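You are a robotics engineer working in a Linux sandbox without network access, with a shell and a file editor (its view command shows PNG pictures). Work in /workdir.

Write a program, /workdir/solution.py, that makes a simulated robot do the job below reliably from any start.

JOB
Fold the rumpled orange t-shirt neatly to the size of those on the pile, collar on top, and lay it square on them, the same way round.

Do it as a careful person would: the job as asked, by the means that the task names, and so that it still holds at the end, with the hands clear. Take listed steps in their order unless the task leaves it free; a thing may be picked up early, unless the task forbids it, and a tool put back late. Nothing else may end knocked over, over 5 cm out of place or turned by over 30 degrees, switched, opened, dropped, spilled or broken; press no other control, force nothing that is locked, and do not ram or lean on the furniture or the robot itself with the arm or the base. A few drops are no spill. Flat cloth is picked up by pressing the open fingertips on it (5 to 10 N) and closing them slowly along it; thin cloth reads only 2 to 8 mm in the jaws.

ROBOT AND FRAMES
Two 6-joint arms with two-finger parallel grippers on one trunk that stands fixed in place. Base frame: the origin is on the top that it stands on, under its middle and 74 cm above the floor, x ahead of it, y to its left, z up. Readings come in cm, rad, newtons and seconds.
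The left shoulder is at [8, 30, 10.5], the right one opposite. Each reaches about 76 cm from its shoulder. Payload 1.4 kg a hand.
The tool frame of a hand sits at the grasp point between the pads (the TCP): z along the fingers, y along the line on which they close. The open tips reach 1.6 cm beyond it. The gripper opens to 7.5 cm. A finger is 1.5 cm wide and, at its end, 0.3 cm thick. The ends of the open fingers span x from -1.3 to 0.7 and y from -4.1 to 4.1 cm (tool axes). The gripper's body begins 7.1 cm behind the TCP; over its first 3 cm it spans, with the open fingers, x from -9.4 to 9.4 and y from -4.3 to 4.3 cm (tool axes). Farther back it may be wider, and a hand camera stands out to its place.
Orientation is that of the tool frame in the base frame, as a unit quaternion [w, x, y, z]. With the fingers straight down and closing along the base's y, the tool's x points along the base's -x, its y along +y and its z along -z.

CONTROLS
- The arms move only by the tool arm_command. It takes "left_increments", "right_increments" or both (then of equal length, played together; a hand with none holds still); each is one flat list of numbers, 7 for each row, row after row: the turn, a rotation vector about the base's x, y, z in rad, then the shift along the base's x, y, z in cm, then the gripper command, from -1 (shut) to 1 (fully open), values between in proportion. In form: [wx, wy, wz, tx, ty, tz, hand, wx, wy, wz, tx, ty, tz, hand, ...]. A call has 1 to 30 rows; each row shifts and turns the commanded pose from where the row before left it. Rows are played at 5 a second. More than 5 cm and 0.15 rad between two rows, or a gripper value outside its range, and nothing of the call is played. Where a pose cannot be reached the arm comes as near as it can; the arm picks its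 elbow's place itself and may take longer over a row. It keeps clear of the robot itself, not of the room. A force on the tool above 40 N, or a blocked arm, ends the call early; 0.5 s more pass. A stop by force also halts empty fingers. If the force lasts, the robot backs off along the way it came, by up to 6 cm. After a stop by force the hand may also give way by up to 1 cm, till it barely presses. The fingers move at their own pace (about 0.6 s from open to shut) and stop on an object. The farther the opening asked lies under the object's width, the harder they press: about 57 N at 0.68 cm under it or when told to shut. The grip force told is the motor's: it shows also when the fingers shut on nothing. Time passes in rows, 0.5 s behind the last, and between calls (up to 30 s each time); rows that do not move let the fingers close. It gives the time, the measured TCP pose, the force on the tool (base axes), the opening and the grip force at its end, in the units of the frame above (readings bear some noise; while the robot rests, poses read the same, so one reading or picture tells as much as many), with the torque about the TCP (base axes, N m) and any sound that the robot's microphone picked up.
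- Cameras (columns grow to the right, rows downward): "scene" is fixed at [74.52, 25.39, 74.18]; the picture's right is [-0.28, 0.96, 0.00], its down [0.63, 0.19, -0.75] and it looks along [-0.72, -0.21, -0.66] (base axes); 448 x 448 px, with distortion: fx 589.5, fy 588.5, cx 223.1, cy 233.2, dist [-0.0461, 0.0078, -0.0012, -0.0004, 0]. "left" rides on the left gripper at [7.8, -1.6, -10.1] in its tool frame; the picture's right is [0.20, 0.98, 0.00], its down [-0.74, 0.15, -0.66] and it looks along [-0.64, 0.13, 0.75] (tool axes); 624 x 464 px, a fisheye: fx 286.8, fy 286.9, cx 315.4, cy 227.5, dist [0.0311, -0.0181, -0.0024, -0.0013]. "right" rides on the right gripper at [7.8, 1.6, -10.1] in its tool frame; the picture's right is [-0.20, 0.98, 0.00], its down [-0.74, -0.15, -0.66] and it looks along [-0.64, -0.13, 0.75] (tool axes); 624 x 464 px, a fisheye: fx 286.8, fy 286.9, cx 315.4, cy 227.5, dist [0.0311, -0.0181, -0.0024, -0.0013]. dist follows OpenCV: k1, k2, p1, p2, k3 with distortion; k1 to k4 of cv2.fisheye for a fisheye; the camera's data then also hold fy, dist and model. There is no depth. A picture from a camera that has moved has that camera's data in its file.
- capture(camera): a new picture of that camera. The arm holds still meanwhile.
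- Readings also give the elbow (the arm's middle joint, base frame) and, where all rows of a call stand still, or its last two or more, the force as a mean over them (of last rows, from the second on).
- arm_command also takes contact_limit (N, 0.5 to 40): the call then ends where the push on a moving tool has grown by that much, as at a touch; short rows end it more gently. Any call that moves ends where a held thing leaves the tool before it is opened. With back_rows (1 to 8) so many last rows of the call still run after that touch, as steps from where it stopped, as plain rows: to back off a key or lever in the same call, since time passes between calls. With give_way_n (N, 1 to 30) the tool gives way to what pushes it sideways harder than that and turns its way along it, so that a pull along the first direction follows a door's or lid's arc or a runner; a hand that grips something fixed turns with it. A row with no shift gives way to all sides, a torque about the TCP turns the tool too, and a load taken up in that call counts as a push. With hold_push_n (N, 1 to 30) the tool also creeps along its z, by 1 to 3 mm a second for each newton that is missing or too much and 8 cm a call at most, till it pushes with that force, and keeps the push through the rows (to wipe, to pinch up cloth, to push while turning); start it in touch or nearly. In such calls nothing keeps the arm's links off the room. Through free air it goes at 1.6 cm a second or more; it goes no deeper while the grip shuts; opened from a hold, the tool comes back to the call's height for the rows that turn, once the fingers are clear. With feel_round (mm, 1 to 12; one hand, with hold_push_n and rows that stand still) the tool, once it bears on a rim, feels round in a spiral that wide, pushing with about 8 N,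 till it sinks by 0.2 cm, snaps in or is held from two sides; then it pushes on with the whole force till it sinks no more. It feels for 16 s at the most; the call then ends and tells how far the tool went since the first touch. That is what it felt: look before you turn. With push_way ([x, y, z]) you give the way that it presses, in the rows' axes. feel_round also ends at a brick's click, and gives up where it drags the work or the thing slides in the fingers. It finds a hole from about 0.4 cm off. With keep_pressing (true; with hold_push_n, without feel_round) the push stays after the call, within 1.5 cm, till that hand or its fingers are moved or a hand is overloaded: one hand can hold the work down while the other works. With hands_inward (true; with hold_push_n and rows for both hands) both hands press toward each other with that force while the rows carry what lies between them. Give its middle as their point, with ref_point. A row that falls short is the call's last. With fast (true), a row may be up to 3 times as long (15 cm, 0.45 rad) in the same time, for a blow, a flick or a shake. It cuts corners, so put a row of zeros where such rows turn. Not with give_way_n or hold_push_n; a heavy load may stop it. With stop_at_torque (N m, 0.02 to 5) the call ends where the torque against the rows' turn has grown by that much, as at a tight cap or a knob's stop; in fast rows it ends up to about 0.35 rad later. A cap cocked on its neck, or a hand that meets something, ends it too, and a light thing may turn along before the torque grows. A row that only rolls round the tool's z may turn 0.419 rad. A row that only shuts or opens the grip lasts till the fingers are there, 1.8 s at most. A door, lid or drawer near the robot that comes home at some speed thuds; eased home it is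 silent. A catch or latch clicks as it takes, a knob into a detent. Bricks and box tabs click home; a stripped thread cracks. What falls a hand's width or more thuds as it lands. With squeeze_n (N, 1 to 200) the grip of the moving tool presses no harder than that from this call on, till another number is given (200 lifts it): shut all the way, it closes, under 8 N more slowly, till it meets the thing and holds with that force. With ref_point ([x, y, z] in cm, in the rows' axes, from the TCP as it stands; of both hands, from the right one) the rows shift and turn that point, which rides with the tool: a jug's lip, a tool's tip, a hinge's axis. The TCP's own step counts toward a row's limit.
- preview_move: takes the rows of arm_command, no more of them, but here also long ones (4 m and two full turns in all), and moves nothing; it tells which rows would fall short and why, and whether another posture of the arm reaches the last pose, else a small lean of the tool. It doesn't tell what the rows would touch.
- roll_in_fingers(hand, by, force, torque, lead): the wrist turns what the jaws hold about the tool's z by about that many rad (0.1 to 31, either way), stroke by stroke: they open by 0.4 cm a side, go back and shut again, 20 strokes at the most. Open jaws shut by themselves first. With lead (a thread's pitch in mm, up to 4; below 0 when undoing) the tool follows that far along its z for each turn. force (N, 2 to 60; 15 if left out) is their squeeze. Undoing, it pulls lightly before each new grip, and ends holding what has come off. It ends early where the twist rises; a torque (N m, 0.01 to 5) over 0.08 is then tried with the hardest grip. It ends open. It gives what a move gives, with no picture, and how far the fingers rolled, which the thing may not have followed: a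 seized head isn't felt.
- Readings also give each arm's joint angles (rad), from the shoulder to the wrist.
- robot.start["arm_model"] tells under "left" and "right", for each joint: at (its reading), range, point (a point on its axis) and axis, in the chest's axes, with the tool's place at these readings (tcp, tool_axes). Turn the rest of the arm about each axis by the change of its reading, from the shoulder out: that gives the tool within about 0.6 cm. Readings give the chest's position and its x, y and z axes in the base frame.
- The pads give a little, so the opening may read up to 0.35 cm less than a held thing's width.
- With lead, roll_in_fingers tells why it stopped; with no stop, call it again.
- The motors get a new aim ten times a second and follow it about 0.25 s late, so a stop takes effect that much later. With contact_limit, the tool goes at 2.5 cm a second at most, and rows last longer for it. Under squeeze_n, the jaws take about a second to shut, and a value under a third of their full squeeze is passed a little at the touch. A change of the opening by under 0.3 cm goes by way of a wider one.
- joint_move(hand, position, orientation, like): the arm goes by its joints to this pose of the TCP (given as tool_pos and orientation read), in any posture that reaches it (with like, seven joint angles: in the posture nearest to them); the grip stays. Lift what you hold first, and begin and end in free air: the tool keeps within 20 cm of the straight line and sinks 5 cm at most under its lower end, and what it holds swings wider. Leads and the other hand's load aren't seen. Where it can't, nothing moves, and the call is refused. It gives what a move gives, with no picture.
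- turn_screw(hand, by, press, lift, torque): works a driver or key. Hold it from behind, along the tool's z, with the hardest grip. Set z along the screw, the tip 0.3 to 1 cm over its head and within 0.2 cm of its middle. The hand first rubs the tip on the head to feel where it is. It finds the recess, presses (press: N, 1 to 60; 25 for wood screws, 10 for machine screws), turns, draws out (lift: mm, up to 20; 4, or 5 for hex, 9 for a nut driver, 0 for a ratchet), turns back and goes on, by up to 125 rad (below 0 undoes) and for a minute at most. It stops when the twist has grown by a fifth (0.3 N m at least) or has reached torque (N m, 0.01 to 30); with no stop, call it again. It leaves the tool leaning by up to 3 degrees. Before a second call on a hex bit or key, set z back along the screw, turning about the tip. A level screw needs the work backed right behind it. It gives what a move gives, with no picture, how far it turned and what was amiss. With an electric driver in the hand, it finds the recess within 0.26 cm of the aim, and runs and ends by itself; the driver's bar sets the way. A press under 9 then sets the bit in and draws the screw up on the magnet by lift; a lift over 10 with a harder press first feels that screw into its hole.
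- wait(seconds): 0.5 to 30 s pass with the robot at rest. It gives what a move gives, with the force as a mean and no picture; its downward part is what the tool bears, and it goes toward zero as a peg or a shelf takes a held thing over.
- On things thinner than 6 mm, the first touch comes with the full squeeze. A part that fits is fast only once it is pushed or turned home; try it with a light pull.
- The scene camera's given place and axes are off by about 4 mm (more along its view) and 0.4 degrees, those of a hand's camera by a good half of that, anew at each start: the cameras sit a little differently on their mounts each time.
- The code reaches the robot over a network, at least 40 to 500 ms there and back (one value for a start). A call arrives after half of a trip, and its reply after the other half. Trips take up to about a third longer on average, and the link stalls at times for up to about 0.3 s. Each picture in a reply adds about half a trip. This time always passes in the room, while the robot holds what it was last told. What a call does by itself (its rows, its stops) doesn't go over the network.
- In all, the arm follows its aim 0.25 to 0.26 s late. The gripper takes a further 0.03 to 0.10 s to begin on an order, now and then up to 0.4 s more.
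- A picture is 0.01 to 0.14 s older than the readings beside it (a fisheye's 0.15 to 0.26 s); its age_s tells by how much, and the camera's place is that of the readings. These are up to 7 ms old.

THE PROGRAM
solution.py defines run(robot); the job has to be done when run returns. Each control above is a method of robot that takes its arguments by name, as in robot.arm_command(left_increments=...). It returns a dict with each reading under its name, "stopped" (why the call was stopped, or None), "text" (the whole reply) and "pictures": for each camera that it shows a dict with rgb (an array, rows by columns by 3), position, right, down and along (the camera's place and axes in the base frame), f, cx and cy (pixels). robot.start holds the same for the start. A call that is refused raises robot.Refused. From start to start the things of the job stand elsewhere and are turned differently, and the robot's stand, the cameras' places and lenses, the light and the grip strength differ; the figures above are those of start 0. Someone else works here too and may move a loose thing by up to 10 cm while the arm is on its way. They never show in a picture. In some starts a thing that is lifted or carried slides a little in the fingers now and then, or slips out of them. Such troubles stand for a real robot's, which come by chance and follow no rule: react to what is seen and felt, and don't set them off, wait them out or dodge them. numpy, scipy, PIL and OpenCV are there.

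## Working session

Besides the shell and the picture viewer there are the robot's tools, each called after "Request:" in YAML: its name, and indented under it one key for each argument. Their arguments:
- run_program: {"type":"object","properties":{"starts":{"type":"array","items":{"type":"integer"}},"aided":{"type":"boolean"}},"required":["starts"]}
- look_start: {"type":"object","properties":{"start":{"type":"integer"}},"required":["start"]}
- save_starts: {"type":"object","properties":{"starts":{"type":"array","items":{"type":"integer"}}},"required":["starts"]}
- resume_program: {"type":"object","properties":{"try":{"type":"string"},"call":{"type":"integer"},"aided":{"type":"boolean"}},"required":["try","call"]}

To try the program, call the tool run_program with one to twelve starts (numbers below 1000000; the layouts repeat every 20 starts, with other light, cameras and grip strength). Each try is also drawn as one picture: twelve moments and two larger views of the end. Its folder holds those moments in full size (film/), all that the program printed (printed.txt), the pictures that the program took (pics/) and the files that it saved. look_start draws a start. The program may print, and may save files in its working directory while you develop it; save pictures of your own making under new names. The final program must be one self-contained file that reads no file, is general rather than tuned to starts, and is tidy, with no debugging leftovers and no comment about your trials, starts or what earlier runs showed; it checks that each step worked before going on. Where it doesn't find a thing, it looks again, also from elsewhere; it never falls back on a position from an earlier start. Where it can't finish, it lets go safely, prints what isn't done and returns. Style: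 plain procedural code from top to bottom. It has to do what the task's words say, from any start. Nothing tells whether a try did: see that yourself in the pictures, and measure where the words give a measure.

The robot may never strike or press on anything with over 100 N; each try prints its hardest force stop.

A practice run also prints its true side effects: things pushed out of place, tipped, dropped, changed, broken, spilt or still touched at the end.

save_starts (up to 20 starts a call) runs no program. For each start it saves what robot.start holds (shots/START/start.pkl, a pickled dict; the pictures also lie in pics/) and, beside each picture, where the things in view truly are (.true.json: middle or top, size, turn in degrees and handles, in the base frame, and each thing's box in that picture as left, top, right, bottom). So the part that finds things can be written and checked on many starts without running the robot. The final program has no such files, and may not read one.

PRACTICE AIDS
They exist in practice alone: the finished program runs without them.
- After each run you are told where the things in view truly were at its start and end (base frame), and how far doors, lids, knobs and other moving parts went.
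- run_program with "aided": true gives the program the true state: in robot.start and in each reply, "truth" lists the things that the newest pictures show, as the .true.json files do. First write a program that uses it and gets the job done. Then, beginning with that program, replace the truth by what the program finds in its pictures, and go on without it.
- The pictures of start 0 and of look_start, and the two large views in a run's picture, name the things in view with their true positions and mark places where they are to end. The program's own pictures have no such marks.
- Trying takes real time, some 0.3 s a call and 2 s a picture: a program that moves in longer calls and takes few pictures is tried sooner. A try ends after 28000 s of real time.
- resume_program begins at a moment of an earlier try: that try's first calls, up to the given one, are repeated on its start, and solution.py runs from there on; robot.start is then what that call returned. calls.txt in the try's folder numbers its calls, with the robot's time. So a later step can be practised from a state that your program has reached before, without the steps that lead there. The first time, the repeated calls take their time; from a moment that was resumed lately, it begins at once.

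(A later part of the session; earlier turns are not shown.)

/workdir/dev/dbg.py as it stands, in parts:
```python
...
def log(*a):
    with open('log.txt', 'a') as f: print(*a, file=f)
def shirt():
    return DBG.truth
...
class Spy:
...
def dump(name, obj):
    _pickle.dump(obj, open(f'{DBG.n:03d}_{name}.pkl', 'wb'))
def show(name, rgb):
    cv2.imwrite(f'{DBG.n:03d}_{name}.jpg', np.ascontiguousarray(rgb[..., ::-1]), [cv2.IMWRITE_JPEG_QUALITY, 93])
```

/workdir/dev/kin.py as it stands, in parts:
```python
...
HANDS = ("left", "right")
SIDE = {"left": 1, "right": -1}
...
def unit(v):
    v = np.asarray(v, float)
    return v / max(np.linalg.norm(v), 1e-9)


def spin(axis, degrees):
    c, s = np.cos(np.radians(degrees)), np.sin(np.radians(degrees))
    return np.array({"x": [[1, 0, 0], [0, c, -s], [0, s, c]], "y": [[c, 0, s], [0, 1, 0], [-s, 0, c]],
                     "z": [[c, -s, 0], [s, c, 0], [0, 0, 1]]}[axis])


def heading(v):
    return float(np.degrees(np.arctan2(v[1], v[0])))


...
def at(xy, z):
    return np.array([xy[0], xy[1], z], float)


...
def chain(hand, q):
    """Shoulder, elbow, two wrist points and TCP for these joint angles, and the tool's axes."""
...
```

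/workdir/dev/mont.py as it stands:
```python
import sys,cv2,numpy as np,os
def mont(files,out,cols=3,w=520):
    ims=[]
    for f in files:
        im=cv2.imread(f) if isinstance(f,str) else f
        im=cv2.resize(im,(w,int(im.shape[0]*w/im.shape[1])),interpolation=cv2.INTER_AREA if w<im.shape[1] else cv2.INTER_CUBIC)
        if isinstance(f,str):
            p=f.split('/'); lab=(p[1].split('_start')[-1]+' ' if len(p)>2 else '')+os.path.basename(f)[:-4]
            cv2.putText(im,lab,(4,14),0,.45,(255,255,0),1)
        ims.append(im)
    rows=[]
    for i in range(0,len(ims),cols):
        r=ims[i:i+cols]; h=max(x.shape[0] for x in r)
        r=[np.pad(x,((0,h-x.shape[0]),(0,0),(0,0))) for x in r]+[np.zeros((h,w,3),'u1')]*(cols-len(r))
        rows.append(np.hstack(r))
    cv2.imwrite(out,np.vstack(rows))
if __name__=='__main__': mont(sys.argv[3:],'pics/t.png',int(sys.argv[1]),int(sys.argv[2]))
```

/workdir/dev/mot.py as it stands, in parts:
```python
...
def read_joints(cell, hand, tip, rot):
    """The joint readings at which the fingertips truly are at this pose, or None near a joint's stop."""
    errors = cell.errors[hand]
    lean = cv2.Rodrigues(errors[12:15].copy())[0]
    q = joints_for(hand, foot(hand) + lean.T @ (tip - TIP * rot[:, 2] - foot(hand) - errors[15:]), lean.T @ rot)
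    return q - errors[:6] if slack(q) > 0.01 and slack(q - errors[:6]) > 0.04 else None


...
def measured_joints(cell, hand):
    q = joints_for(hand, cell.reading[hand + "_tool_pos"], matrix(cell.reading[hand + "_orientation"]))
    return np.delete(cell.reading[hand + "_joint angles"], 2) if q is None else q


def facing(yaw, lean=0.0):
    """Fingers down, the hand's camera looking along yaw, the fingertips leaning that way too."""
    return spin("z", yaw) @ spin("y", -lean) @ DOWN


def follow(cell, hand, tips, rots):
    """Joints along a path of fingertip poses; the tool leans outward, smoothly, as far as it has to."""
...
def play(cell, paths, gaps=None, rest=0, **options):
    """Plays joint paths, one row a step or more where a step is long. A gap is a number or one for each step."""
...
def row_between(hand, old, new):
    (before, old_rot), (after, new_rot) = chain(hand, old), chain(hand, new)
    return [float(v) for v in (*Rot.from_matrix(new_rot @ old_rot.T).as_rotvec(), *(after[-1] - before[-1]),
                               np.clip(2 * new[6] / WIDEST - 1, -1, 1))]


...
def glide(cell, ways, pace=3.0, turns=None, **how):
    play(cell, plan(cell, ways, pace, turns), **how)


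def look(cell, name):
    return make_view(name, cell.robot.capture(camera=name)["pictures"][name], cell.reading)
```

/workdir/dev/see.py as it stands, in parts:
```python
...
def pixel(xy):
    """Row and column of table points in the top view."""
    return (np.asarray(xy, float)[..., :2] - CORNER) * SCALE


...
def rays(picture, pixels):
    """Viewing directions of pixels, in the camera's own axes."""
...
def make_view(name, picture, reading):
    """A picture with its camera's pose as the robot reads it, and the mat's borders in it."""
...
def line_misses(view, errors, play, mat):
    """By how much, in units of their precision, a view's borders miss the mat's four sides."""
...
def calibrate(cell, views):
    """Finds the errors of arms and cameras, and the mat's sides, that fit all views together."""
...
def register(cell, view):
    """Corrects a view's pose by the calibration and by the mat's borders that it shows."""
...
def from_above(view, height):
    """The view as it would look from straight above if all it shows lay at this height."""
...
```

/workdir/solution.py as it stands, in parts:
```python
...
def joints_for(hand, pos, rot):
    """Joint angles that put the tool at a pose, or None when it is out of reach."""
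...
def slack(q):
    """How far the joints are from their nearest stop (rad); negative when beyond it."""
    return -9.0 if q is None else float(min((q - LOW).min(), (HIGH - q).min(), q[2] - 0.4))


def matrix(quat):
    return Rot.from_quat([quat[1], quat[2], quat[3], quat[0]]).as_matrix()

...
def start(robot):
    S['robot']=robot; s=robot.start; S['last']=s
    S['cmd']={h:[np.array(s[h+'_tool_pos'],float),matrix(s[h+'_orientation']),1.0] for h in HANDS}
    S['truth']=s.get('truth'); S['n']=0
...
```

```bash
cd /workdir; cat > dev/common.py <<'E'

SURVEY={'right':np.array([0.40,-0.36,1.28,1.42,1.05,1.45]),'left':np.array([0.0,-0.36,1.3,1.42,1.1,1.55])}
def swing(cell,goals,pace=4.5,**how):
    n=1
    for h,q in goals.items():
        qs=np.linspace(cell.aim[h],q,12); rows=np.array([row_between(h,np.r_[a,0],np.r_[b,0]) for a,b in zip(qs,qs[1:])])
        n=max(n,int(np.ceil(11*np.linalg.norm(rows[:,:3],axis=1).max()/.145)),int(np.ceil(11*np.linalg.norm(rows[:,3:6],axis=1).max()/pace)))
    play(cell,{h:np.linspace(cell.aim[h],q,n+1)[1:] for h,q in goals.items()},**how)
def pose(cell,h,tip,yaw,lean=0):
    return follow(cell,h,[np.array(tip,float)],[facing(yaw,lean)])[0]
def begin(robot):
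    robot=Spy(robot); s=robot.start
    cell=SimpleNamespace(robot=robot,reading=s,errors={n:np.zeros(18) for n in HANDS+('scene',)},gap={h:(0 if s[h+'_finger_gap']<1 else s[h+'_finger_gap']) for h in HANDS})
    robot.cell=cell
    cell.aim={h:measured_joints(cell,h) for h in HANDS}
    return cell
def learn(cell):
    s=cell.reading
    views=[make_view(n,p,s) for n,p in s['pictures'].items()]
    P=lambda h,x,y,z,yaw,lean=0:pose(cell,h,[x,y*SIDE[h],z],yaw*SIDE[h],lean)
    for g in ({h:P(h,26,16,14,-100) for h in HANDS},
              {'left':P('left',36,-2,14,-50),'right':P('right',24,22,16,-10)},
              {'left':P('left',17,0,14,-5),'right':P('right',34,20,18,30)},
              {'right':P('right',17,0,14,-5),'left':P('left',34,22,18,30)},
              {'right':P('right',36,-4,14,-50),'left':P('left',26,28,16,10)},
              SURVEY):
        swing(cell,g,gaps={h:0.3 for h in HANDS},rest=1)
        views+=[look(cell,h) for h in HANDS]
    views.append(look(cell,'scene'))
    calibrate(cell,views); log('mat',cell.mat); dump('cal',(cell.errors,cell.mat))
    for v in views: register(cell,v)
    log([float(abs(line_misses(v,cell.errors[v.name],v.play,cell.mat)).max(initial=0).round(1)) for v in views])
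    report(views[-3:])
    return views
def report(views):
    dump('views',views)
    show('top',np.hstack([from_above(v,0.3).rgb[:,50:520] for v in views]))
def survey(cell,hands=HANDS):
    swing(cell,{h:SURVEY[h] for h in hands},gaps={h:0.3 for h in hands},rest=1)
    views=[register(cell,look(cell,n)) for n in tuple(hands)+('scene',)]; report(views); return views
def pinch(cell,spots,gap=3.5,press=0.8,over=8):
    hands=list(spots)
    def lean(h):
        xy,yaw=spots[h]
        return next(l for l in range(0,40,2) if read_joints(cell,h,at(xy,-press),facing(yaw,l)) is not None and read_joints(cell,h,at(xy,2),facing(yaw,l)) is not None)
    R={h:facing(spots[h][1],lean(h)) for h in hands}
    swing(cell,{h:follow(cell,h,[at(spots[h][0],over)],[R[h]])[0] for h in hands},gaps={h:gap for h in hands})
    glide(cell,{h:[at(spots[h][0],2)] for h in hands},turns=R)
    glide(cell,{h:[at(spots[h][0],-press)] for h in hands},pace=1)
    n=4
    play(cell,{h:follow(cell,h,[at(spots[h][0],-press+0.06*k) for k in range(1,n+1)],[R[h]]*n) for h in hands},gaps={h:np.linspace(gap,0,n+1)[1:] for h in hands})
E
cat > dev/e3.py <<'E'

def run(robot):
    cell=begin(robot); learn(cell); mid=(cell.mat[1]-cell.mat[3])/2
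    oc=np.array(shirt()['own_corners']); a=heading(oc[2]-oc[3])+24
    p=oc[3,:2]+spin('z',a)[:2,:2]@[1.3,3.0]
    pinch(cell,{'left':(p,a-10)},over=10)
    glide(cell,{'left':[at(p+[3,0],12),[26,mid-4,30],[32,mid-18,52]]},pace=4,turns={'left':facing(-50)},rest=3)
    look(cell,'scene')
    glide(cell,{'left':[[31,mid-17,42],[30,mid-2,25],[29,mid+14,12],[29,mid+25,6]]},pace=4,turns={'left':facing(-60)})
    survey(cell,['right'])
    oc=np.array(shirt()['own_corners']); c=np.array(shirt()['neck'])
    p=oc[2,:2]+2.0*unit(c[:2]-oc[2,:2])
    pinch(cell,{'right':(p,60)})
    glide(cell,{'right':[at(p,10),[38,mid-19,28],[50,mid-22,40]],'left':[[29,mid+24,14],[38,mid+22,28],[50,mid+22,40]]},pace=4,rest=4)
    look(cell,'scene');look(cell,'left');look(cell,'right')
    glide(cell,{h:[[x,mid+22*SIDE[h],z] for x,z in ((50,18),(44,9),(21,5))] for h in HANDS},pace=4,turns={'left':facing(-70),'right':facing(70)})
    glide(cell,{h:[[20,mid+22*SIDE[h],1]] for h in HANDS})
    glide(cell,{h:[[20,mid+22*SIDE[h],1.3]] for h in HANDS},pace=.16,gaps={h:4 for h in HANDS})
    glide(cell,{h:[[22,mid+22*SIDE[h],9]] for h in HANDS})
    survey(cell)
E
cat > dev/mk.sh <<'E'
#!/bin/bash
cd /workdir; cat dev/kin.py dev/see.py dev/mot.py dev/dbg.py dev/common.py "$@" > solution.py; python3 -c "import ast;ast.parse(open('solution.py').read())"; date
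E
chmod +x dev/mk.sh; dev/mk.sh dev/e3.py
python3 -c "
exec(open('solution.py').read())
for h in HANDS: print(chain(h,SURVEY[h])[0])"
```

```text
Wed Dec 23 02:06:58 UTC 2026
[[ 8.   30.   10.5 ]
 [-1.3  30.   35.21]
 [14.95 30.   54.5 ]
 [20.16 30.   49.25]
 [29.13 18.54 40.08]]
[[  7.84 -29.22  10.5 ]
 [ -0.72 -32.84  35.21]
 [ 13.88 -26.67  54.83]
 [ 18.78 -24.6   49.68]
 [ 21.85 -10.2   40.78]]
```

```bash
cd /workdir; cat > dev/fake.py <<'E'
"""Kinematic stand-in for dry runs: catches crashes and unreachable poses before a real try."""
import sys,os,pickle,json,copy
src=open('/workdir/solution.py').read(); os.makedirs('/tmp/dry',exist_ok=True); os.chdir('/tmp/dry'); os.system('rm -f /tmp/dry/*')
exec(compile(src,'/workdir/solution.py','exec'))
class Fake:
    class Refused(Exception): pass
    def __init__(s,i):
        s.start=pickle.load(open(f'/workdir/shots/{i}/start.pkl','rb')); s.truth=json.load(open(f'/workdir/shots/{i}/pics/000_scene.true.json'))['things']
        s.sh=[x for x in s.truth if x['name'].startswith('folded')][0]['centre'][1]+27.5
        s.P={h:[np.array(s.start[h+'_tool_pos']),matrix(s.start[h+'_orientation']),1] for h in HANDS}; s.t=0; s.m={}; s.rays={}
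        for n,p in s.start['pictures'].items():
            pos,R=s.P[n][:2] if n in HANDS else (np.zeros(3),np.eye(3))
            s.m[n]=(R.T@(p['position']-pos),R.T@np.array([p['right'],p['down'],p['along']]).T)
            H,W=p['rgb'].shape[:2]; s.rays[n]=rays(p,np.stack(np.mgrid[0:H,0:W][::-1],-1)).reshape(H,W,3)
        s.tex=np.zeros(GRID.shape[:2]+(3,),'u1'); s.tex[:]=(170,128,88); X,Y=GRID[...,0],GRID[...,1]-s.sh
        s.tex[(X>-5)&(X<43)&(Y>-16)&(Y<42)]=(70,100,80); s.tex[(X>44)|(Y<-43)]=(140,130,120)
        s.tex[(abs(X-28.5)<11.5)&(abs(Y+27.5)<9.5)]=(190,103,48); s.bare=s.tex.copy()
        c=s.truth[0]['centre']; s.tex[np.hypot(X-c[0],Y+s.sh-c[1])<10]=(190,103,48)
        s.start['pictures']={n:s.capture(n)['pictures'][n] for n in s.m}; s.start['truth']=s.truth
    def capture(s,camera):
        pos,R=s.P[camera][:2] if camera in HANDS else (np.zeros(3),np.eye(3)); o=pos+R@s.m[camera][0]; A=R@s.m[camera][1]
        d=s.rays[camera]@A.T; P=o+d*(o[2]/np.maximum(-d[...,2],1e-3))[...,None]; px=pixel(P).astype('f4')
        p=dict(s.start['pictures'][camera]); p.update(position=o,right=A[:,0],down=A[:,1],along=A[:,2],rgb=cv2.remap(s.tex,px[...,1],px[...,0],cv2.INTER_LINEAR,borderValue=(140,130,120)))
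        return dict(pictures={camera:p},truth=s.truth,text='',stopped=None)
    def arm_command(s,**kw):
        for h in HANDS:
            rows=np.reshape(kw.get(h+'_increments',[]),(-1,7)); assert len(rows)<=30
            for r in rows:
                assert np.linalg.norm(r[:3])<=.15 and np.linalg.norm(r[3:6])<=5 and abs(r[6])<=1
                s.P[h]=[s.P[h][0]+r[3:6],Rot.from_rotvec(r[:3]).as_matrix()@s.P[h][1],r[6]]
                if slack(joints_for(h,*s.P[h][:2]))<0: print('LIMIT',DBG.n,h,joints_for(h,*s.P[h][:2]))
            if len(rows): n=len(rows)
        s.t+=n*.2+.8; r=dict(stopped=None,text='',clock=round(s.t,1),pictures={})
        for h in HANDS:
            r.update({h+'_tool_pos':s.P[h][0].copy(),h+'_orientation':np.roll(Rot.from_matrix(s.P[h][1]).as_quat(),1),h+'_ft_force':[0,0,0],h+'_finger_gap':round(max(.26,(s.P[h][2]+1)*3.75),2),h+'_grip_force':10})
        return r
if __name__=='__main__':
    for i in sys.argv[1:]: DBG.n=0; f=Fake(int(i)); run(f); print(i,'ok',round(f.t),'s',DBG.n,'calls')
E
python3 dev/fake.py 0 5 13 7 3 1 && tail -32 /tmp/dry/log.txt | cut -c1-170
```

```text
0 ok 61 s 45 calls
5 ok 61 s 45 calls
13 ok 61 s 45 calls
7 ok 61 s 45 calls
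3 ok 61 s 45 calls
1 ok 61 s 45 calls
# 16 t 17.4 real 11 rows 15  | l tip [30.1 17.8 39.1] err [ 0.  0. -0.] F [0 0 0] gap 0.3 | r tip [22.5 -9.1 39.8] err [ 0. -0.  0.] F [0 0 0] gap 0.3 
# 17 cap left {'centre': [23.8, 15.3, 2.4], 'corners': [[33.4, 8.4, 0.1], [24.4, 27.4, 2.7], [14.6, 24.3, 1.3], [21.8, 4.8, 1.1]], 'top_z': 6.8, 'own_corners': [[23.1, 18
# 18 cap right {'centre': [23.8, 15.3, 2.4], 'corners': [[33.4, 8.4, 0.1], [24.4, 27.4, 2.7], [14.6, 24.3, 1.3], [21.8, 4.8, 1.1]], 'top_z': 6.8, 'own_corners': [[23.1, 1
# 19 cap scene {'centre': [23.8, 15.3, 2.4], 'corners': [[33.4, 8.4, 0.1], [24.4, 27.4, 2.7], [14.6, 24.3, 1.3], [21.8, 4.8, 1.1]], 'top_z': 6.8, 'own_corners': [[23.1, 1
mat [42.9 41.9  4.9 15.9  0. ]
[0.0, 0.0, 0.0, 0.0, 0.1, 0.0, 0.0, 0.0, 0.0, 0.0, 0.0, 0.0, 0.0, 0.1, 0.0, 0.0]
# 20 t 21.2 real 11 rows 15  | l tip [17.4 19.5 10. ] err [ 0.  0. -0.] F [0 0 0] gap 3.5 
# 21 t 22.6 real 11 rows 3  | l tip [17.4 19.5  2. ] err [ 0.  0. -0.] F [0 0 0] gap 3.5 
# 22 t 24.0 real 11 rows 3  | l tip [17.4 19.5 -0.8] err [ 0.  0. -0.] F [0 0 0] gap 3.5 
# 23 t 25.6 real 11 rows 4  | l tip [17.4 19.5 -0.6] err [ 0.  0. -0.] F [0 0 0] gap 0.26 
# 24 t 30.2 real 11 rows 19  | l tip [32. -5. 52.] err [ 0.  0. -0.] F [0 0 0] gap 0.26 
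# 25 cap scene {'centre': [23.8, 15.3, 2.4], 'corners': [[33.4, 8.4, 0.1], [24.4, 27.4, 2.7], [14.6, 24.3, 1.3], [21.8, 4.8, 1.1]], 'top_z': 6.8, 'own_corners': [[23.1, 1
# 26 t 34.4 real 11 rows 17  | l tip [29. 38.  6.] err [ 0.  0. -0.] F [0 0 0] gap 0.26 
# 27 t 35.6 real 11 rows 2  | r tip [22.4 -9.1 39.8] err [ 0. -0.  0.] F [0 0 0] gap 0.3 
# 28 cap right {'centre': [23.8, 15.3, 2.4], 'corners': [[33.4, 8.4, 0.1], [24.4, 27.4, 2.7], [14.6, 24.3, 1.3], [21.8, 4.8, 1.1]], 'top_z': 6.8, 'own_corners': [[23.1, 1
# 29 cap scene {'centre': [23.8, 15.3, 2.4], 'corners': [[33.4, 8.4, 0.1], [24.4, 27.4, 2.7], [14.6, 24.3, 1.3], [21.8, 4.8, 1.1]], 'top_z': 6.8, 'own_corners': [[23.1, 1
# 30 t 39.6 real 12 rows 16  | r tip [27.4 12.   8. ] err [0. 0. 0.] F [0 0 0] gap 3.5 
# 31 t 41.0 real 12 rows 3  | r tip [27.4 12.   2. ] err [ 0. -0.  0.] F [0 0 0] gap 3.5 
# 32 t 42.4 real 12 rows 3  | r tip [27.4 12.  -0.8] err [ 0. -0.  0.] F [0 0 0] gap 3.5 
# 33 t 44.0 real 12 rows 4  | r tip [27.4 12.  -0.6] err [ 0. -0.  0.] F [0 0 0] gap 0.26 
# 34 t 48.4 real 12 rows 18  | l tip [50. 35. 40.] err [ 0.  0. -0.] F [0 0 0] gap 0.26 | r tip [50. -9. 40.] err [ 0. -0.  0.] F [0 0 0] gap 0.26 
# 35 cap scene {'centre': [23.8, 15.3, 2.4], 'corners': [[33.4, 8.4, 0.1], [24.4, 27.4, 2.7], [14.6, 24.3, 1.3], [21.8, 4.8, 1.1]], 'top_z': 6.8, 'own_corners': [[23.1, 1
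# 36 cap left {'centre': [23.8, 15.3, 2.4], 'corners': [[33.4, 8.4, 0.1], [24.4, 27.4, 2.7], [14.6, 24.3, 1.3], [21.8, 4.8, 1.1]], 'top_z': 6.8, 'own_corners': [[23.1, 18
# 37 cap right {'centre': [23.8, 15.3, 2.4], 'corners': [[33.4, 8.4, 0.1], [24.4, 27.4, 2.7], [14.6, 24.3, 1.3], [21.8, 4.8, 1.1]], 'top_z': 6.8, 'own_corners': [[23.1, 1
# 38 t 52.2 real 12 rows 15  | l tip [21. 35.  5.] err [ 0.  0. -0.] F [0 0 0] gap 0.26 | r tip [21. -9.  5.] err [ 0. -0.  0.] F [0 0 0] gap 0.26 
# 39 t 53.4 real 12 rows 2  | l tip [20. 35.  1.] err [ 0.  0. -0.] F [0 0 0] gap 0.26 | r tip [20. -9.  1.] err [ 0. -0.  0.] F [0 0 0] gap 0.26 
# 40 t 54.6 real 12 rows 2  | l tip [20.  35.   1.3] err [ 0.  0. -0.] F [0 0 0] gap 4.0 | r tip [20.  -9.   1.3] err [ 0. -0.  0.] F [0 0 0] gap 4.0 
# 41 t 56.0 real 12 rows 3  | l tip [22. 35.  9.] err [ 0.  0. -0.] F [0 0 0] gap 4.0 | r tip [22. -9.  9.] err [ 0. -0.  0.] F [0 0 0] gap 4.0 
# 42 t 61.2 real 12 rows 22  | l tip [30.1 17.8 39.1] err [ 0.  0. -0.] F [0 0 0] gap 0.3 | r tip [22.4 -9.1 39.8] err [ 0. -0.  0.] F [0 0 0] gap 0.3 
# 43 cap left {'centre': [23.8, 15.3, 2.4], 'corners': [[33.4, 8.4, 0.1], [24.4, 27.4, 2.7], [14.6, 24.3, 1.3], [21.8, 4.8, 1.1]], 'top_z': 6.8, 'own_corners': [[23.1, 18
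# 44 cap right {'centre': [23.8, 15.3, 2.4], 'corners': [[33.4, 8.4, 0.1], [24.4, 27.4, 2.7], [14.6, 24.3, 1.3], [21.8, 4.8, 1.1]], 'top_z': 6.8, 'own_corners': [[23.1, 1
# 45 cap scene {'centre': [23.8, 15.3, 2.4], 'corners': [[33.4, 8.4, 0.1], [24.4, 27.4, 2.7], [14.6, 24.3, 1.3], [21.8, 4.8, 1.1]], 'top_z': 6.8, 'own_corners': [[23.1, 1
```

Request:
run_program:
  starts: [0,1,5,7,8,13]
  aided: true

```text
start 0: the program ran to its end; ended at 64 s after 45 calls; force stops 0; side effects: none; picture: runs/007_start0/film.png
truly, at the start (base frame, cm): orange t-shirt middle [25.4, 13.1, 2.4], its own corners (two of the hem, then the upper outer ends) [[24.1, 15.8, 0.1], [23.4, 13.4, 0.1], [28.8, 8.8, 0.1], [17.2, 12.9, 0.7]], the middle of its top edge [31.3, 14.5, 1.0], 23% lying open; folded orange t-shirt middle [28.5, -27.5, 3.1], turned 91.0 degrees; folded orange t-shirt middle [27.5, -27.9, 1.0], turned 89.0 degrees; cool pack middle [36.2, 50.5, 0.8], turned -179.0 degrees; test strip box middle [24.2, 50.7, 0.9], turned 178.0 degrees; blue mailer left inner wall middle [27.6, 61.5, 0.2], turned to 0.0 degrees (shut 90.0, open 0.0); blue mailer left wall top middle [27.6, 65.1, 0.2], turned to 0.0 degrees (shut 90.0, open 0.0); blue mailer left front ear middle [37.0, 69.8, 0.2], turned to -0.0 degrees (shut 90.0, open 0.0); blue mailer left outer wall middle [27.6, 68.8, 0.2], turned to 0.0 degrees (shut 90.0, open 0.0)
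truly, at the end (base frame, cm): orange t-shirt middle [29.3, 14.2, 0.3], its own corners (two of the hem, then the upper outer ends) [[47.0, 30.4, -3.8], [47.1, 1.0, -4.5], [20.0, -9.6, 1.5], [18.1, 34.8, 0.1]], the middle of its top edge [27.8, 12.5, 0.6], 66% lying open; folded orange t-shirt middle [28.5, -27.5, 3.1], turned 91.0 degrees; folded orange t-shirt middle [27.5, -27.9, 1.0], turned 89.0 degrees
truly, parts that move: blue mailer left inner wall turns from 90 (shut) to 0 (open) degrees: 0 at the start, 0 to 0 on the way, 0 at the end; blue mailer left wall top turns from 90 (shut) to 0 (open) degrees: 0 at the start, 0 to 0 on the way, 0 at the end; blue mailer left front ear turns from 90 (shut) to 0 (open) degrees: -0 at the start, -0 to -0 on the way, -0 at the end; blue mailer left outer wall turns from 90 (shut) to 0 (open) degrees: 0 at the start, 0 to 0 on the way, 0 at the end; blue mailer left back ear turns from 90 (shut) to 0 (open) degrees: 0 at the start, 0 to 0 on the way, 0 at the end; blue mailer left lid wing turns from 90 (shut) to 0 (open) degrees: 0 at the start, 0 to 0 on the way, 0 at the end

start 1: the program ran to its end; ended at 62 s after 45 calls; force stops 0; side effects: none; picture: runs/007_start1/film.png
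truly, at the start (base frame, cm): orange t-shirt middle [23.8, 15.3, 2.4], its own corners (two of the hem, then the upper outer ends) [[23.1, 18.2, 0.1], [21.9, 16.0, 0.1], [26.2, 10.4, 0.1], [15.7, 16.7, 0.7]], the middle of its top edge [29.9, 15.3, 1.0], 23% lying open; folded orange t-shirt middle [28.5, -27.5, 3.1], turned 91.0 degrees; folded orange t-shirt middle [27.5, -27.9, 1.0], turned 89.0 degrees; cool pack middle [36.2, 50.5, 0.8], turned -179.0 degrees; test strip box middle [24.2, 50.7, 0.9], turned 178.0 degrees; blue mailer left inner wall middle [27.6, 61.5, 0.2], turned to 0.0 degrees (shut 90.0, open 0.0); blue mailer left wall top middle [27.6, 65.1, 0.2], turned to 0.0 degrees (shut 90.0, open 0.0); blue mailer left front ear middle [37.0, 69.8, 0.2], turned to -0.0 degrees (shut 90.0, open 0.0); blue mailer left outer wall middle [27.6, 68.8, 0.2], turned to 0.0 degrees (shut 90.0, open 0.0)
truly, at the end (base frame, cm): orange t-shirt middle [28.0, 16.0, 0.5], its own corners (two of the hem, then the upper outer ends) [[44.8, 35.3, 0.8], [47.0, 4.0, -3.7], [19.9, -9.1, 1.1], [19.3, 36.8, 0.1]], the middle of its top edge [28.5, 13.9, 0.6], 68% lying open; folded orange t-shirt middle [28.5, -27.5, 3.1], turned 91.0 degrees; folded orange t-shirt middle [27.5, -27.9, 1.0], turned 89.0 degrees
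truly, parts that move: blue mailer left inner wall turns from 90 (shut) to 0 (open) degrees: 0 at the start, 0 to 0 on the way, 0 at the end; blue mailer left wall top turns from 90 (shut) to 0 (open) degrees: 0 at the start, 0 to 0 on the way, 0 at the end; blue mailer left front ear turns from 90 (shut) to 0 (open) degrees: -0 at the start, -0 to -0 on the way, -0 at the end; blue mailer left outer wall turns from 90 (shut) to 0 (open) degrees: 0 at the start, 0 to 0 on the way, 0 at the end; blue mailer left back ear turns from 90 (shut) to 0 (open) degrees: 0 at the start, 0 to 0 on the way, 0 at the end; blue mailer left lid wing turns from 90 (shut) to 0 (open) degrees: 0 at the start, 0 to 0 on the way, 0 at the end

start 5: the program ran to its end; ended at 62 s after 45 calls; force stops 0; side effects: none; picture: runs/007_start5/film.png
truly, at the start (base frame, cm): orange t-shirt middle [22.0, -0.4, 2.4], its own corners (two of the hem, then the upper outer ends) [[22.4, 2.6, 0.1], [20.5, 1.0, 0.1], [22.4, -5.9, 0.1], [15.1, 4.0, 0.7]], the middle of its top edge [27.7, -2.7, 1.0], 23% lying open; cool pack middle [36.2, 40.5, 0.8], turned -179.0 degrees; folded orange t-shirt middle [28.5, -37.5, 3.1], turned 91.0 degrees; folded orange t-shirt middle [27.5, -37.9, 1.0], turned 89.0 degrees; test strip box middle [24.2, 40.7, 0.9], turned 178.0 degrees; blue mailer left inner wall middle [27.6, 51.5, 0.2], turned to 0.0 degrees (shut 90.0, open 0.0); blue mailer left wall top middle [27.6, 55.1, 0.2], turned to 0.0 degrees (shut 90.0, open 0.0); blue mailer left front ear middle [37.0, 59.8, 0.2], turned to -0.0 degrees (shut 90.0, open 0.0); blue mailer left outer wall middle [27.6, 58.8, 0.2], turned to 0.0 degrees (shut 90.0, open 0.0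); blue mailer left back ear middle [18.3, 59.8, 0.2], turned to 0.0 degrees (shut 90.0, open 0.0); blue mailer front wall middle [37.1, 72.5, 0.2], turned to 0.0 degrees (shut 90.0, open 0.0)
truly, at the end (base frame, cm): orange t-shirt middle [27.9, 4.4, 0.7], its own corners (two of the hem, then the upper outer ends) [[44.7, 23.2, 0.2], [46.5, -7.8, -2.7], [20.6, -19.6, 1.0], [20.1, 25.0, 0.1]], the middle of its top edge [29.0, 3.1, 0.6], 66% lying open; test strip box middle [24.2, 40.7, 0.9], turned 178.0 degrees; cool pack middle [36.2, 40.5, 0.8], turned -179.0 degrees
truly, parts that move: blue mailer left inner wall turns from 90 (shut) to 0 (open) degrees: 0 at the start, 0 to 0 on the way, 0 at the end; blue mailer left wall top turns from 90 (shut) to 0 (open) degrees: 0 at the start, 0 to 0 on the way, 0 at the end; blue mailer left front ear turns from 90 (shut) to 0 (open) degrees: -0 at the start, -0 to -0 on the way, -0 at the end; blue mailer left outer wall turns from 90 (shut) to 0 (open) degrees: 0 at the start, 0 to 0 on the way, 0 at the end; blue mailer left back ear turns from 90 (shut) to 0 (open) degrees: 0 at the start, 0 to 0 on the way, 0 at the end; blue mailer front wall turns from 90 (shut) to 0 (open) degrees: 0 at the start, 0 to 0 on the way, 0 at the end; blue mailer left lid wing turns from 90 (shut) to 0 (open) degrees: 0 at the start, 0 to 0 on the way, 0 at the end

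start 7: the program ran to its end; ended at 69 s after 45 calls; force stops 0; side effects: none; picture: runs/007_start7/film.png
truly, at the start (base frame, cm): orange t-shirt middle [27.7, 9.4, 2.4], its own corners (two of the hem, then the upper outer ends) [[28.2, 12.4, 0.1], [26.2, 10.8, 0.1], [27.9, 3.9, 0.1], [20.9, 14.1, 0.7]], the middle of its top edge [33.2, 6.9, 1.0], 23% lying open; folded orange t-shirt middle [28.5, -27.5, 3.1], turned 91.0 degrees; folded orange t-shirt middle [27.5, -27.9, 1.0], turned 89.0 degrees; cool pack middle [36.2, 50.5, 0.8], turned -179.0 degrees; test strip box middle [24.2, 50.7, 0.9], turned 178.0 degrees; blue mailer left inner wall middle [27.6, 61.5, 0.2], turned to 0.0 degrees (shut 90.0, open 0.0); blue mailer left wall top middle [27.6, 65.1, 0.2], turned to 0.0 degrees (shut 90.0, open 0.0); blue mailer left front ear middle [37.0, 69.8, 0.2], turned to -0.0 degrees (shut 90.0, open 0.0); blue mailer left outer wall middle [27.6, 68.8, 0.2], turned to 0.0 degrees (shut 90.0, open 0.0)
truly, at the end (base frame, cm): orange t-shirt middle [28.6, 16.0, 0.6], its own corners (two of the hem, then the upper outer ends) [[44.9, 35.4, 0.5], [47.1, 4.2, -3.8], [20.1, -9.8, 0.8], [19.4, 36.6, 0.3]], the middle of its top edge [29.2, 14.3, 0.6], 66% lying open; folded orange t-shirt middle [28.5, -27.5, 3.1], turned 91.0 degrees; folded orange t-shirt middle [27.5, -27.9, 1.0], turned 89.0 degrees
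truly, parts that move: blue mailer left inner wall turns from 90 (shut) to 0 (open) degrees: 0 at the start, 0 to 0 on the way, 0 at the end; blue mailer left wall top turns from 90 (shut) to 0 (open) degrees: 0 at the start, 0 to 0 on the way, 0 at the end; blue mailer left front ear turns from 90 (shut) to 0 (open) degrees: -0 at the start, -0 to -0 on the way, -0 at the end; blue mailer left outer wall turns from 90 (shut) to 0 (open) degrees: 0 at the start, 0 to 0 on the way, 0 at the end; blue mailer left back ear turns from 90 (shut) to 0 (open) degrees: 0 at the start, 0 to 0 on the way, 0 at the end; blue mailer left lid wing turns from 90 (shut) to 0 (open) degrees: 0 at the start, 0 to 0 on the way, 0 at the end

start 8: the program ran to its end; ended at 63 s after 45 calls; force stops 0; side effects: none; picture: runs/007_start8/film.png
truly, at the start (base frame, cm): orange t-shirt middle [19.4, 8.9, 2.4], its own corners (two of the hem, then the upper outer ends) [[17.5, 11.3, 0.1], [17.3, 8.8, 0.1], [23.5, 5.4, 0.1], [11.3, 7.0, 0.7]], the middle of its top edge [24.9, 11.4, 1.0], 23% lying open; folded orange t-shirt middle [28.5, -27.5, 3.1], turned 91.0 degrees; cool pack middle [36.2, 50.5, 0.8], turned -179.0 degrees; test strip box middle [24.2, 50.7, 0.9], turned 178.0 degrees; pond sample flask middle [12.5, 50.5, 1.0], turned -178.0 degrees; blue mailer left inner wall middle [27.6, 61.5, 0.2], turned to 0.0 degrees (shut 90.0, open 0.0); blue mailer left wall top middle [27.6, 65.1, 0.2], turned to 0.0 degrees (shut 90.0, open 0.0); blue mailer left front ear middle [37.0, 69.8, 0.2], turned to -0.0 degrees (shut 90.0, open 0.0); blue mailer left outer wall middle [27.6, 68.8, 0.2], turned to 0.0 degrees (shut 90.0, open 0.0)
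truly, at the end (base frame, cm): orange t-shirt middle [28.4, 11.1, 1.1], its own corners (two of the hem, then the upper outer ends) [[40.9, 14.4, 1.5], [35.2, -7.2, 0.3], [37.3, -4.0, 0.9], [17.5, 32.3, 0.8]], the middle of its top edge [36.9, 19.2, 1.4], 50% lying open; folded orange t-shirt middle [28.5, -27.5, 3.1], turned 91.0 degrees
truly, parts that move: blue mailer left inner wall turns from 90 (shut) to 0 (open) degrees: 0 at the start, 0 to 0 on the way, 0 at the end; blue mailer left wall top turns from 90 (shut) to 0 (open) degrees: 0 at the start, 0 to 0 on the way, 0 at the end; blue mailer left front ear turns from 90 (shut) to 0 (open) degrees: -0 at the start, -0 to -0 on the way, -0 at the end; blue mailer left outer wall turns from 90 (shut) to 0 (open) degrees: 0 at the start, 0 to 0 on the way, 0 at the end; blue mailer left back ear turns from 90 (shut) to 0 (open) degrees: 0 at the start, 0 to 0 on the way, 0 at the end; blue mailer left lid wing turns from 90 (shut) to 0 (open) degrees: 0 at the start, 0 to 0 on the way, 0 at the end

start 13: the program crashed; ended at 60 s after 34 calls; force stops 0; side effects: club tee is still touched; picture: runs/007_start13/film.png
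truly, at the start (base frame, cm): orange t-shirt middle [15.3, 7.5, 2.4], its own corners (two of the hem, then the upper outer ends) [[14.1, 10.4, 0.1], [13.2, 8.0, 0.1], [18.2, 3.0, 0.1], [7.0, 8.0, 0.7]], the middle of its top edge [21.3, 8.3, 1.0], 23% lying open; folded orange t-shirt middle [28.5, -27.5, 3.1], turned 91.0 degrees; folded orange t-shirt middle [27.5, -27.9, 1.0], turned 89.0 degrees; cool pack middle [36.2, 50.5, 0.8], turned -179.0 degrees; test strip box middle [24.2, 50.7, 0.9], turned 178.0 degrees; blue mailer left inner wall middle [27.6, 61.5, 0.2], turned to 0.0 degrees (shut 90.0, open 0.0); blue mailer left wall top middle [27.6, 65.1, 0.2], turned to 0.0 degrees (shut 90.0, open 0.0); blue mailer left front ear middle [37.0, 69.8, 0.2], turned to -0.0 degrees (shut 90.0, open 0.0); blue mailer left outer wall middle [27.6, 68.8, 0.2], turned to 0.0 degrees (shut 90.0, open 0.0)
truly, at the end (base frame, cm): orange t-shirt middle [49.9, 6.8, 33.1], its own corners (two of the hem, then the upper outer ends) [[49.3, 14.7, 18.3], [47.7, -8.7, 20.0], [47.7, -5.0, 23.0], [49.2, 30.3, 38.5]], the middle of its top edge [54.5, 12.0, 28.9], 17% lying open
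truly, parts that move: blue mailer left inner wall turns from 90 (shut) to 0 (open) degrees: 0 at the start, 0 to 0 on the way, 0 at the end; blue mailer left wall top turns from 90 (shut) to 0 (open) degrees: 0 at the start, 0 to 0 on the way, 0 at the end; blue mailer left front ear turns from 90 (shut) to 0 (open) degrees: -0 at the start, -0 to -0 on the way, -0 at the end; blue mailer left outer wall turns from 90 (shut) to 0 (open) degrees: 0 at the start, 0 to 0 on the way, 0 at the end; blue mailer left back ear turns from 90 (shut) to 0 (open) degrees: 0 at the start, 0 to 0 on the way, 0 at the end; blue mailer left lid wing turns from 90 (shut) to 0 (open) degrees: 0 at the start, 0 to 0 on the way, 0 at the end
Traceback (most recent call last):
  File "solution.py", line 512, in run
    glide(cell,{'right':[at(p,10),[38,mid-19,28],[50,mid-22,40]],'left':[[29,mid+24,14],[38,mid+22,28],[50,mid+22,40]]},pace=4,rest=4)
    ~~~~~^^^^^^^^^^^^^^^^^^^^^^^^^^^^^^^^^^^^^^^^^^^^^^^^^^^^^^^^^^^^^^^^^^^^^^^^^^^^^^^^^^^^^^^^^^^^^^^^^^^^^^^^^^^^^^^^^^^^^^^^^^^^^
  File "solution.py", line 407, in glide
    play(cell, plan(cell, ways, pace, turns), **how)
    ~~~~^^^^^^^^^^^^^^^^^^^^^^^^^^^^^^^^^^^^^^^^^^^^
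  File "solution.py", line 382, in play
    raise Trouble(cell.reading["stopped"] or "a move fell short")
<run_path>.Trouble: a move fell short
```

```bash
cd /workdir; ls -l --time-style=full-iso runs/007_*/log.txt | cut -c40-; grep -hA1 "^mat" runs/007_*/log.txt; grep -v cap runs/007_start7/log.txt | cut -c1-200; python3 dev/mont.py 2 940 runs/007_*/029_top.jpg
```

```text
3 02:13:30.643199988 +0000 runs/007_start0/log.txt
3 02:13:40.683199537 +0000 runs/007_start1/log.txt
3 02:13:51.233527249 +0000 runs/007_start13/log.txt
3 02:13:38.119199653 +0000 runs/007_start5/log.txt
3 02:13:53.175198976 +0000 runs/007_start7/log.txt
3 02:13:39.035199612 +0000 runs/007_start8/log.txt
mat [43.36 42.13  4.61 15.85 -0.05]
[0.2, 0.3, 0.2, 0.4, 0.5, 0.2, 0.4, 0.4, 0.2, 0.2, 0.2, 0.1, 0.2, 0.6, 0.2, 0.1]
--
mat [42.93 42.17  5.15 15.97  0.03]
[0.1, 0.1, 0.2, 0.6, 0.3, 0.5, 0.2, 0.7, 0.2, 0.3, 0.3, 0.2, 0.2, 1.0, 0.3, 0.2]
--
mat [43.07 42.16  5.14 16.01 -0.04]
[0.1, 0.1, 0.2, 0.7, 0.3, 0.5, 0.4, 0.6, 0.1, 0.3, 0.2, 0.1, 0.1, 0.4, 0.1, 0.1]
--
mat [43.07 31.86  5.05 26.34  0.08]
[0.2, 0.3, 0.1, 0.3, 0.6, 0.1, 0.3, 0.3, 0.2, 0.1, 0.3, 0.2, 0.2, 0.3, 0.6, 0.1]
--
mat [42.69 42.17  5.37 15.98 -0.15]
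[0.1, 0.2, 0.1, 0.2, 0.4, 0.4, 0.4, 0.3, 0.2, 0.4, 0.1, 0.1, 0.2, 1.0, 0.4, 0.1]
--
mat [42.79 42.17  5.11 15.82  0.1 ]
[0.3, 0.2, 0.1, 0.6, 0.3, 0.4, 0.4, 0.6, 0.2, 0.2, 0.3, 0.1, 0.7, 0.5, 0.3, 0.3]
# 1 t 3.5 real 3 rows 14  | l tip [26.3 15.9 13.9] err [ 0.3 -0.1 -0.1] F [ 3. -2.  0.] gap 0.34 | r tip [ 26.2 -15.8  14. ] err [ 0.2  0.2 -0. ] F [2. 2. 2.] gap 0.25
# 4 t 7.2 real 10 rows 12  | l tip [35.9 -1.8 14.3] err [-0.1  0.2  0.3] F [-7.  7. -6.] gap 0.34 | r tip [ 24.3 -21.7  16. ] err [ 0.3  0.3 -0. ] F [1. 1. 2.] gap 0.25
# 7 t 9.9 real 15 rows 7  | l tip [17.2 -0.2 13.7] err [ 0.2 -0.2 -0.3] F [ 3. -4.  1.] gap 0.34 | r tip [ 33.7 -20.   18. ] err [-0.3 -0.  -0. ] F [-4. -0. -3.] gap 0.25
# 10 t 12.9 real 20 rows 8  | l tip [34.2 22.  17.8] err [ 0.2 -0.  -0.2] F [ 2. -2.  1.] gap 0.34 | r tip [17.  -0.3 14.2] err [ 0.  -0.3  0.2] F [ 0. -1. -0.] gap 0.25
# 13 t 15.8 real 26 rows 7  | l tip [26.  27.9 15.9] err [ 0.  -0.1 -0.1] F [ 2. -0.  2.] gap 0.34 | r tip [35.5  3.9 14.2] err [-0.5 -0.1  0.2] F [-0.  0. -0.] gap 0.25
# 16 t 20.2 real 34 rows 15  | l tip [30.4 17.9 38.4] err [ 0.3  0.1 -0.6] F [ 0.  1. -2.] gap 0.34 | r tip [22.6 -9.  39.9] err [0.1 0.1 0. ] F [ 0. -0. -0.] gap 0.25
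mat [42.69 42.17  5.37 15.98 -0.15]
[0.1, 0.2, 0.1, 0.2, 0.4, 0.4, 0.4, 0.3, 0.2, 0.4, 0.1, 0.1, 0.2, 1.0, 0.4, 0.1]
# 20 t 25.7 real 43 rows 17  | l tip [23.6 15.9 10.5] err [ 0.  -0.1  0.5] F [-0.  1.  2.] gap 3.56
# 21 t 27.0 real 46 rows 3  | l tip [23.6 15.7  2.4] err [ 0.  -0.2  0.4] F [-1.  1.  2.] gap 3.56
# 22 t 28.8 real 65 rows 3  | l tip [23.6 15.7  0.2] err [-0.  -0.3  1. ] F [0. 0. 8.] gap 3.44
# 23 t 31.5 real 97 rows 4  | l tip [23.5 15.6  0.2] err [-0.1 -0.3  0.7] F [-1.  1.  6.] gap 0.36
# 24 t 35.9 real 136 rows 18  | l tip [32.3 -4.6 51.1] err [ 0.2  0.2 -0.8] F [-1.  3. -5.] gap 0.34
# 26 t 40.2 real 171 rows 17  | l tip [29.2 37.8  6.4] err [ 0.2 -0.3  0.4] F [ 1. -2.  2.] gap 0.34
# 27 t 41.3 real 178 rows 2  | r tip [21.9 -9.1 39.8] err [0.1 0.  0. ] F [1. 0. 0.] gap 0.25
# 30 t 45.9 real 212 rows 16  | r tip [33.7  6.4  8.4] err [0.  0.  0.4] F [-4. -4. -2.] gap 3.47
# 31 t 47.2 real 220 rows 3  | r tip [33.6  6.5  3. ] err [-0.1  0.   1. ] F [2. 4. 2.] gap 3.47
# 32 t 48.5 real 230 rows 3  | r tip [33.6  6.5  0.5] err [-0.1  0.1  1.3] F [6. 6. 7.] gap 3.44
# 33 t 50.8 real 246 rows 4  | r tip [33.6  6.5  0.5] err [-0.1  0.   1. ] F [-1. -2.  4.] gap 0.34
# 34 t 54.9 real 279 rows 17  | l tip [49.8 34.6 39.6] err [-0.1 -0.5 -0.4] F [ 0. -0.  3.] gap 0.31 | r tip [49.5 -8.1 39.7] err [-0.5  0.7 -0.3] F [-3.  0. -4.] gap 0.31
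# 38 t 59.7 real 320 rows 15  | l tip [21.4 35.   5.1] err [ 0.4 -0.1  0.1] F [-1. -1. -1.] gap 0.31 | r tip [21.7 -8.3  5. ] err [ 0.7  0.6 -0.1] F [ 0.  1. -0.] gap 0.31
# 39 t 60.8 real 328 rows 2  | l tip [20.2 34.9  1.3] err [ 0.2 -0.2  0.3] F [ 2. -0.  2.] gap 0.31 | r tip [20.6 -8.3  1.6] err [0.6 0.5 0.6] F [2. 1. 1.] gap 0.31
# 40 t 61.9 real 336 rows 2  | l tip [20.2 34.9  1.3] err [ 0.2 -0.2 -0. ] F [-0.  0.  0.] gap 4.0 | r tip [20.3 -8.7  1.5] err [0.3 0.2 0.2] F [ 1. -1.  0.] gap 4.03
# 41 t 63.2 real 344 rows 3  | l tip [21.9 35.   8.8] err [-0.1 -0.1 -0.2] F [-3.  1. -2.] gap 4.0 | r tip [21.8 -9.   8.6] err [-0.2 -0.  -0.4] F [ 0.  0. -3.] gap 4.03
# 42 t 68.3 real 351 rows 22  | l tip [30.  17.8 38.4] err [ 0.4  0.2 -0.3] F [ 0.  0. -3.] gap 0.22 | r tip [22.2 -8.9 39.4] err [ 0.3  0.2 -0.4] F [-0.  1. -2.] gap 0.25
```

View /workdir/pics/t.png

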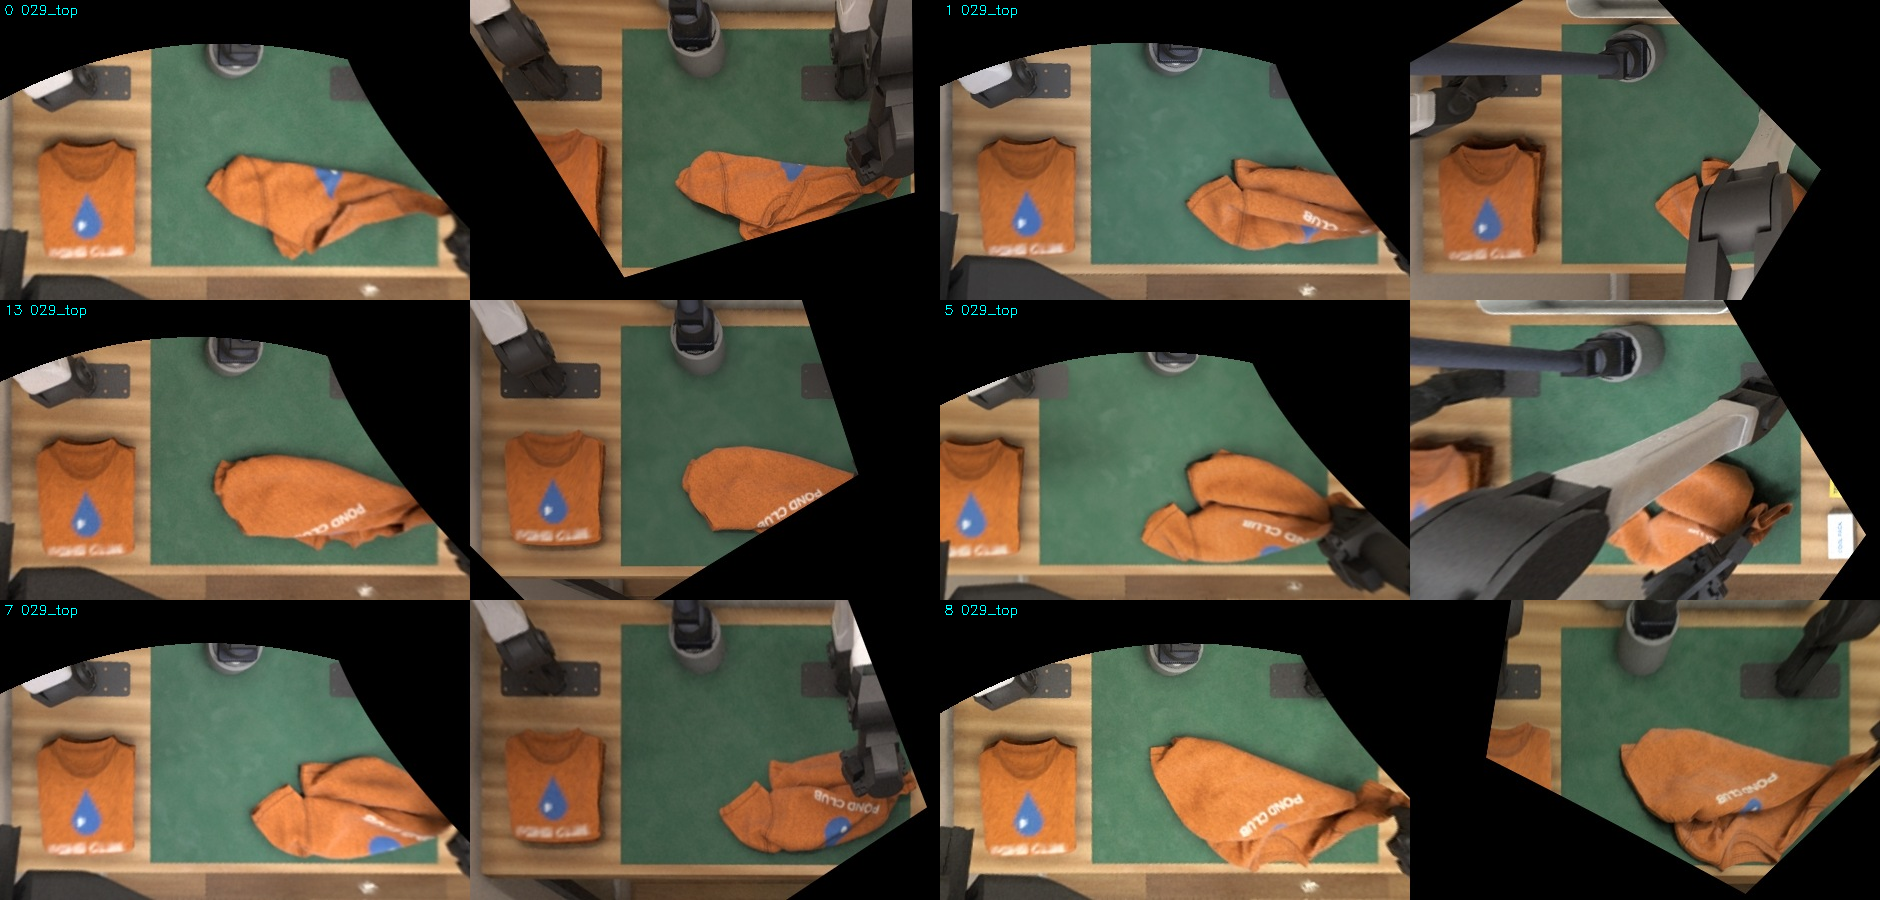

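```bash
cd /workdir; tail -1 runs/007_start13/log.txt | cut -c1-500; for s in 0 7; do grep -E "^# (25|28|35|43) " runs/007_start$s/log.txt | sed 's/.*top_z//'; done; python3 dev/mont.py 1 1410 runs/007_start{0,1,5,7}/045_top.jpg; cp pics/t.png pics/u.png;  python3 dev/mont.py 4 400 $(ls runs/007_start7/pics/*.png | tail -6 | head -3) $(ls runs/007_start5/pics/*.png | tail -6 | head -1)
```

```text
# 34 t 59.8 real 355 rows 18  | l tip [50.2 30.5 40. ] err [ 0.1 -4.2  0. ] F [-2. -6.  0.] gap 0.31 | r tip [49.  -4.6 40.2] err [-1.   4.1  0.2] F [-2.  8. -2.] gap 0.41
': 52.9, 'own_corners': [[35.8, -6.7, 20.9], [28.7, 1.6, 7.0], [32.1, -9.7, 9.6], [30.5, -6.4, 49.8]], 'lies_open': 0.13, 'neck': [35.2, -11.7, 32.4]}
': 7.9, 'own_corners': [[31.7, 7.6, 3.4], [29.9, 11.1, 0.1], [27.7, -4.1, 0.7], [26.9, 38.0, 4.9]], 'lies_open': 0.33, 'neck': [33.5, 17.1, 4.3]}
': 42.8, 'own_corners': [[52.6, 30.5, 10.3], [49.0, 1.8, 8.7], [48.7, -9.4, 38.3], [48.5, 34.7, 37.7]], 'lies_open': 0.18, 'neck': [55.2, 11.6, 36.4]}
': 3.3, 'own_corners': [[47.0, 30.4, -3.8], [47.1, 1.0, -4.5], [20.0, -9.6, 1.5], [18.1, 34.8, 0.1]], 'lies_open': 0.66, 'neck': [27.8, 12.5, 0.6]}
': 55.7, 'own_corners': [[32.6, -8.7, 38.8], [30.4, -12.9, 32.1], [37.8, -13.4, 27.9], [31.7, -5.6, 49.2]], 'lies_open': 0.13, 'neck': [33.2, -5.1, 34.9]}
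': 8.8, 'own_corners': [[27.2, 23.4, 0.2], [23.1, 14.0, 0.9], [33.8, 4.4, 1.2], [27.8, 38.8, 4.9]], 'lies_open': 0.34, 'neck': [32.9, 18.8, 0.1]}
': 42.5, 'own_corners': [[51.6, 32.8, 13.8], [49.1, 2.6, 10.6], [49.2, -9.3, 38.4], [50.4, 35.9, 37.2]], 'lies_open': 0.12, 'neck': [51.4, 13.3, 31.4]}
': 3.4, 'own_corners': [[44.9, 35.4, 0.5], [47.1, 4.2, -3.8], [20.1, -9.8, 0.8], [19.4, 36.6, 0.3]], 'lies_open': 0.66, 'neck': [29.2, 14.3, 0.6]}
```

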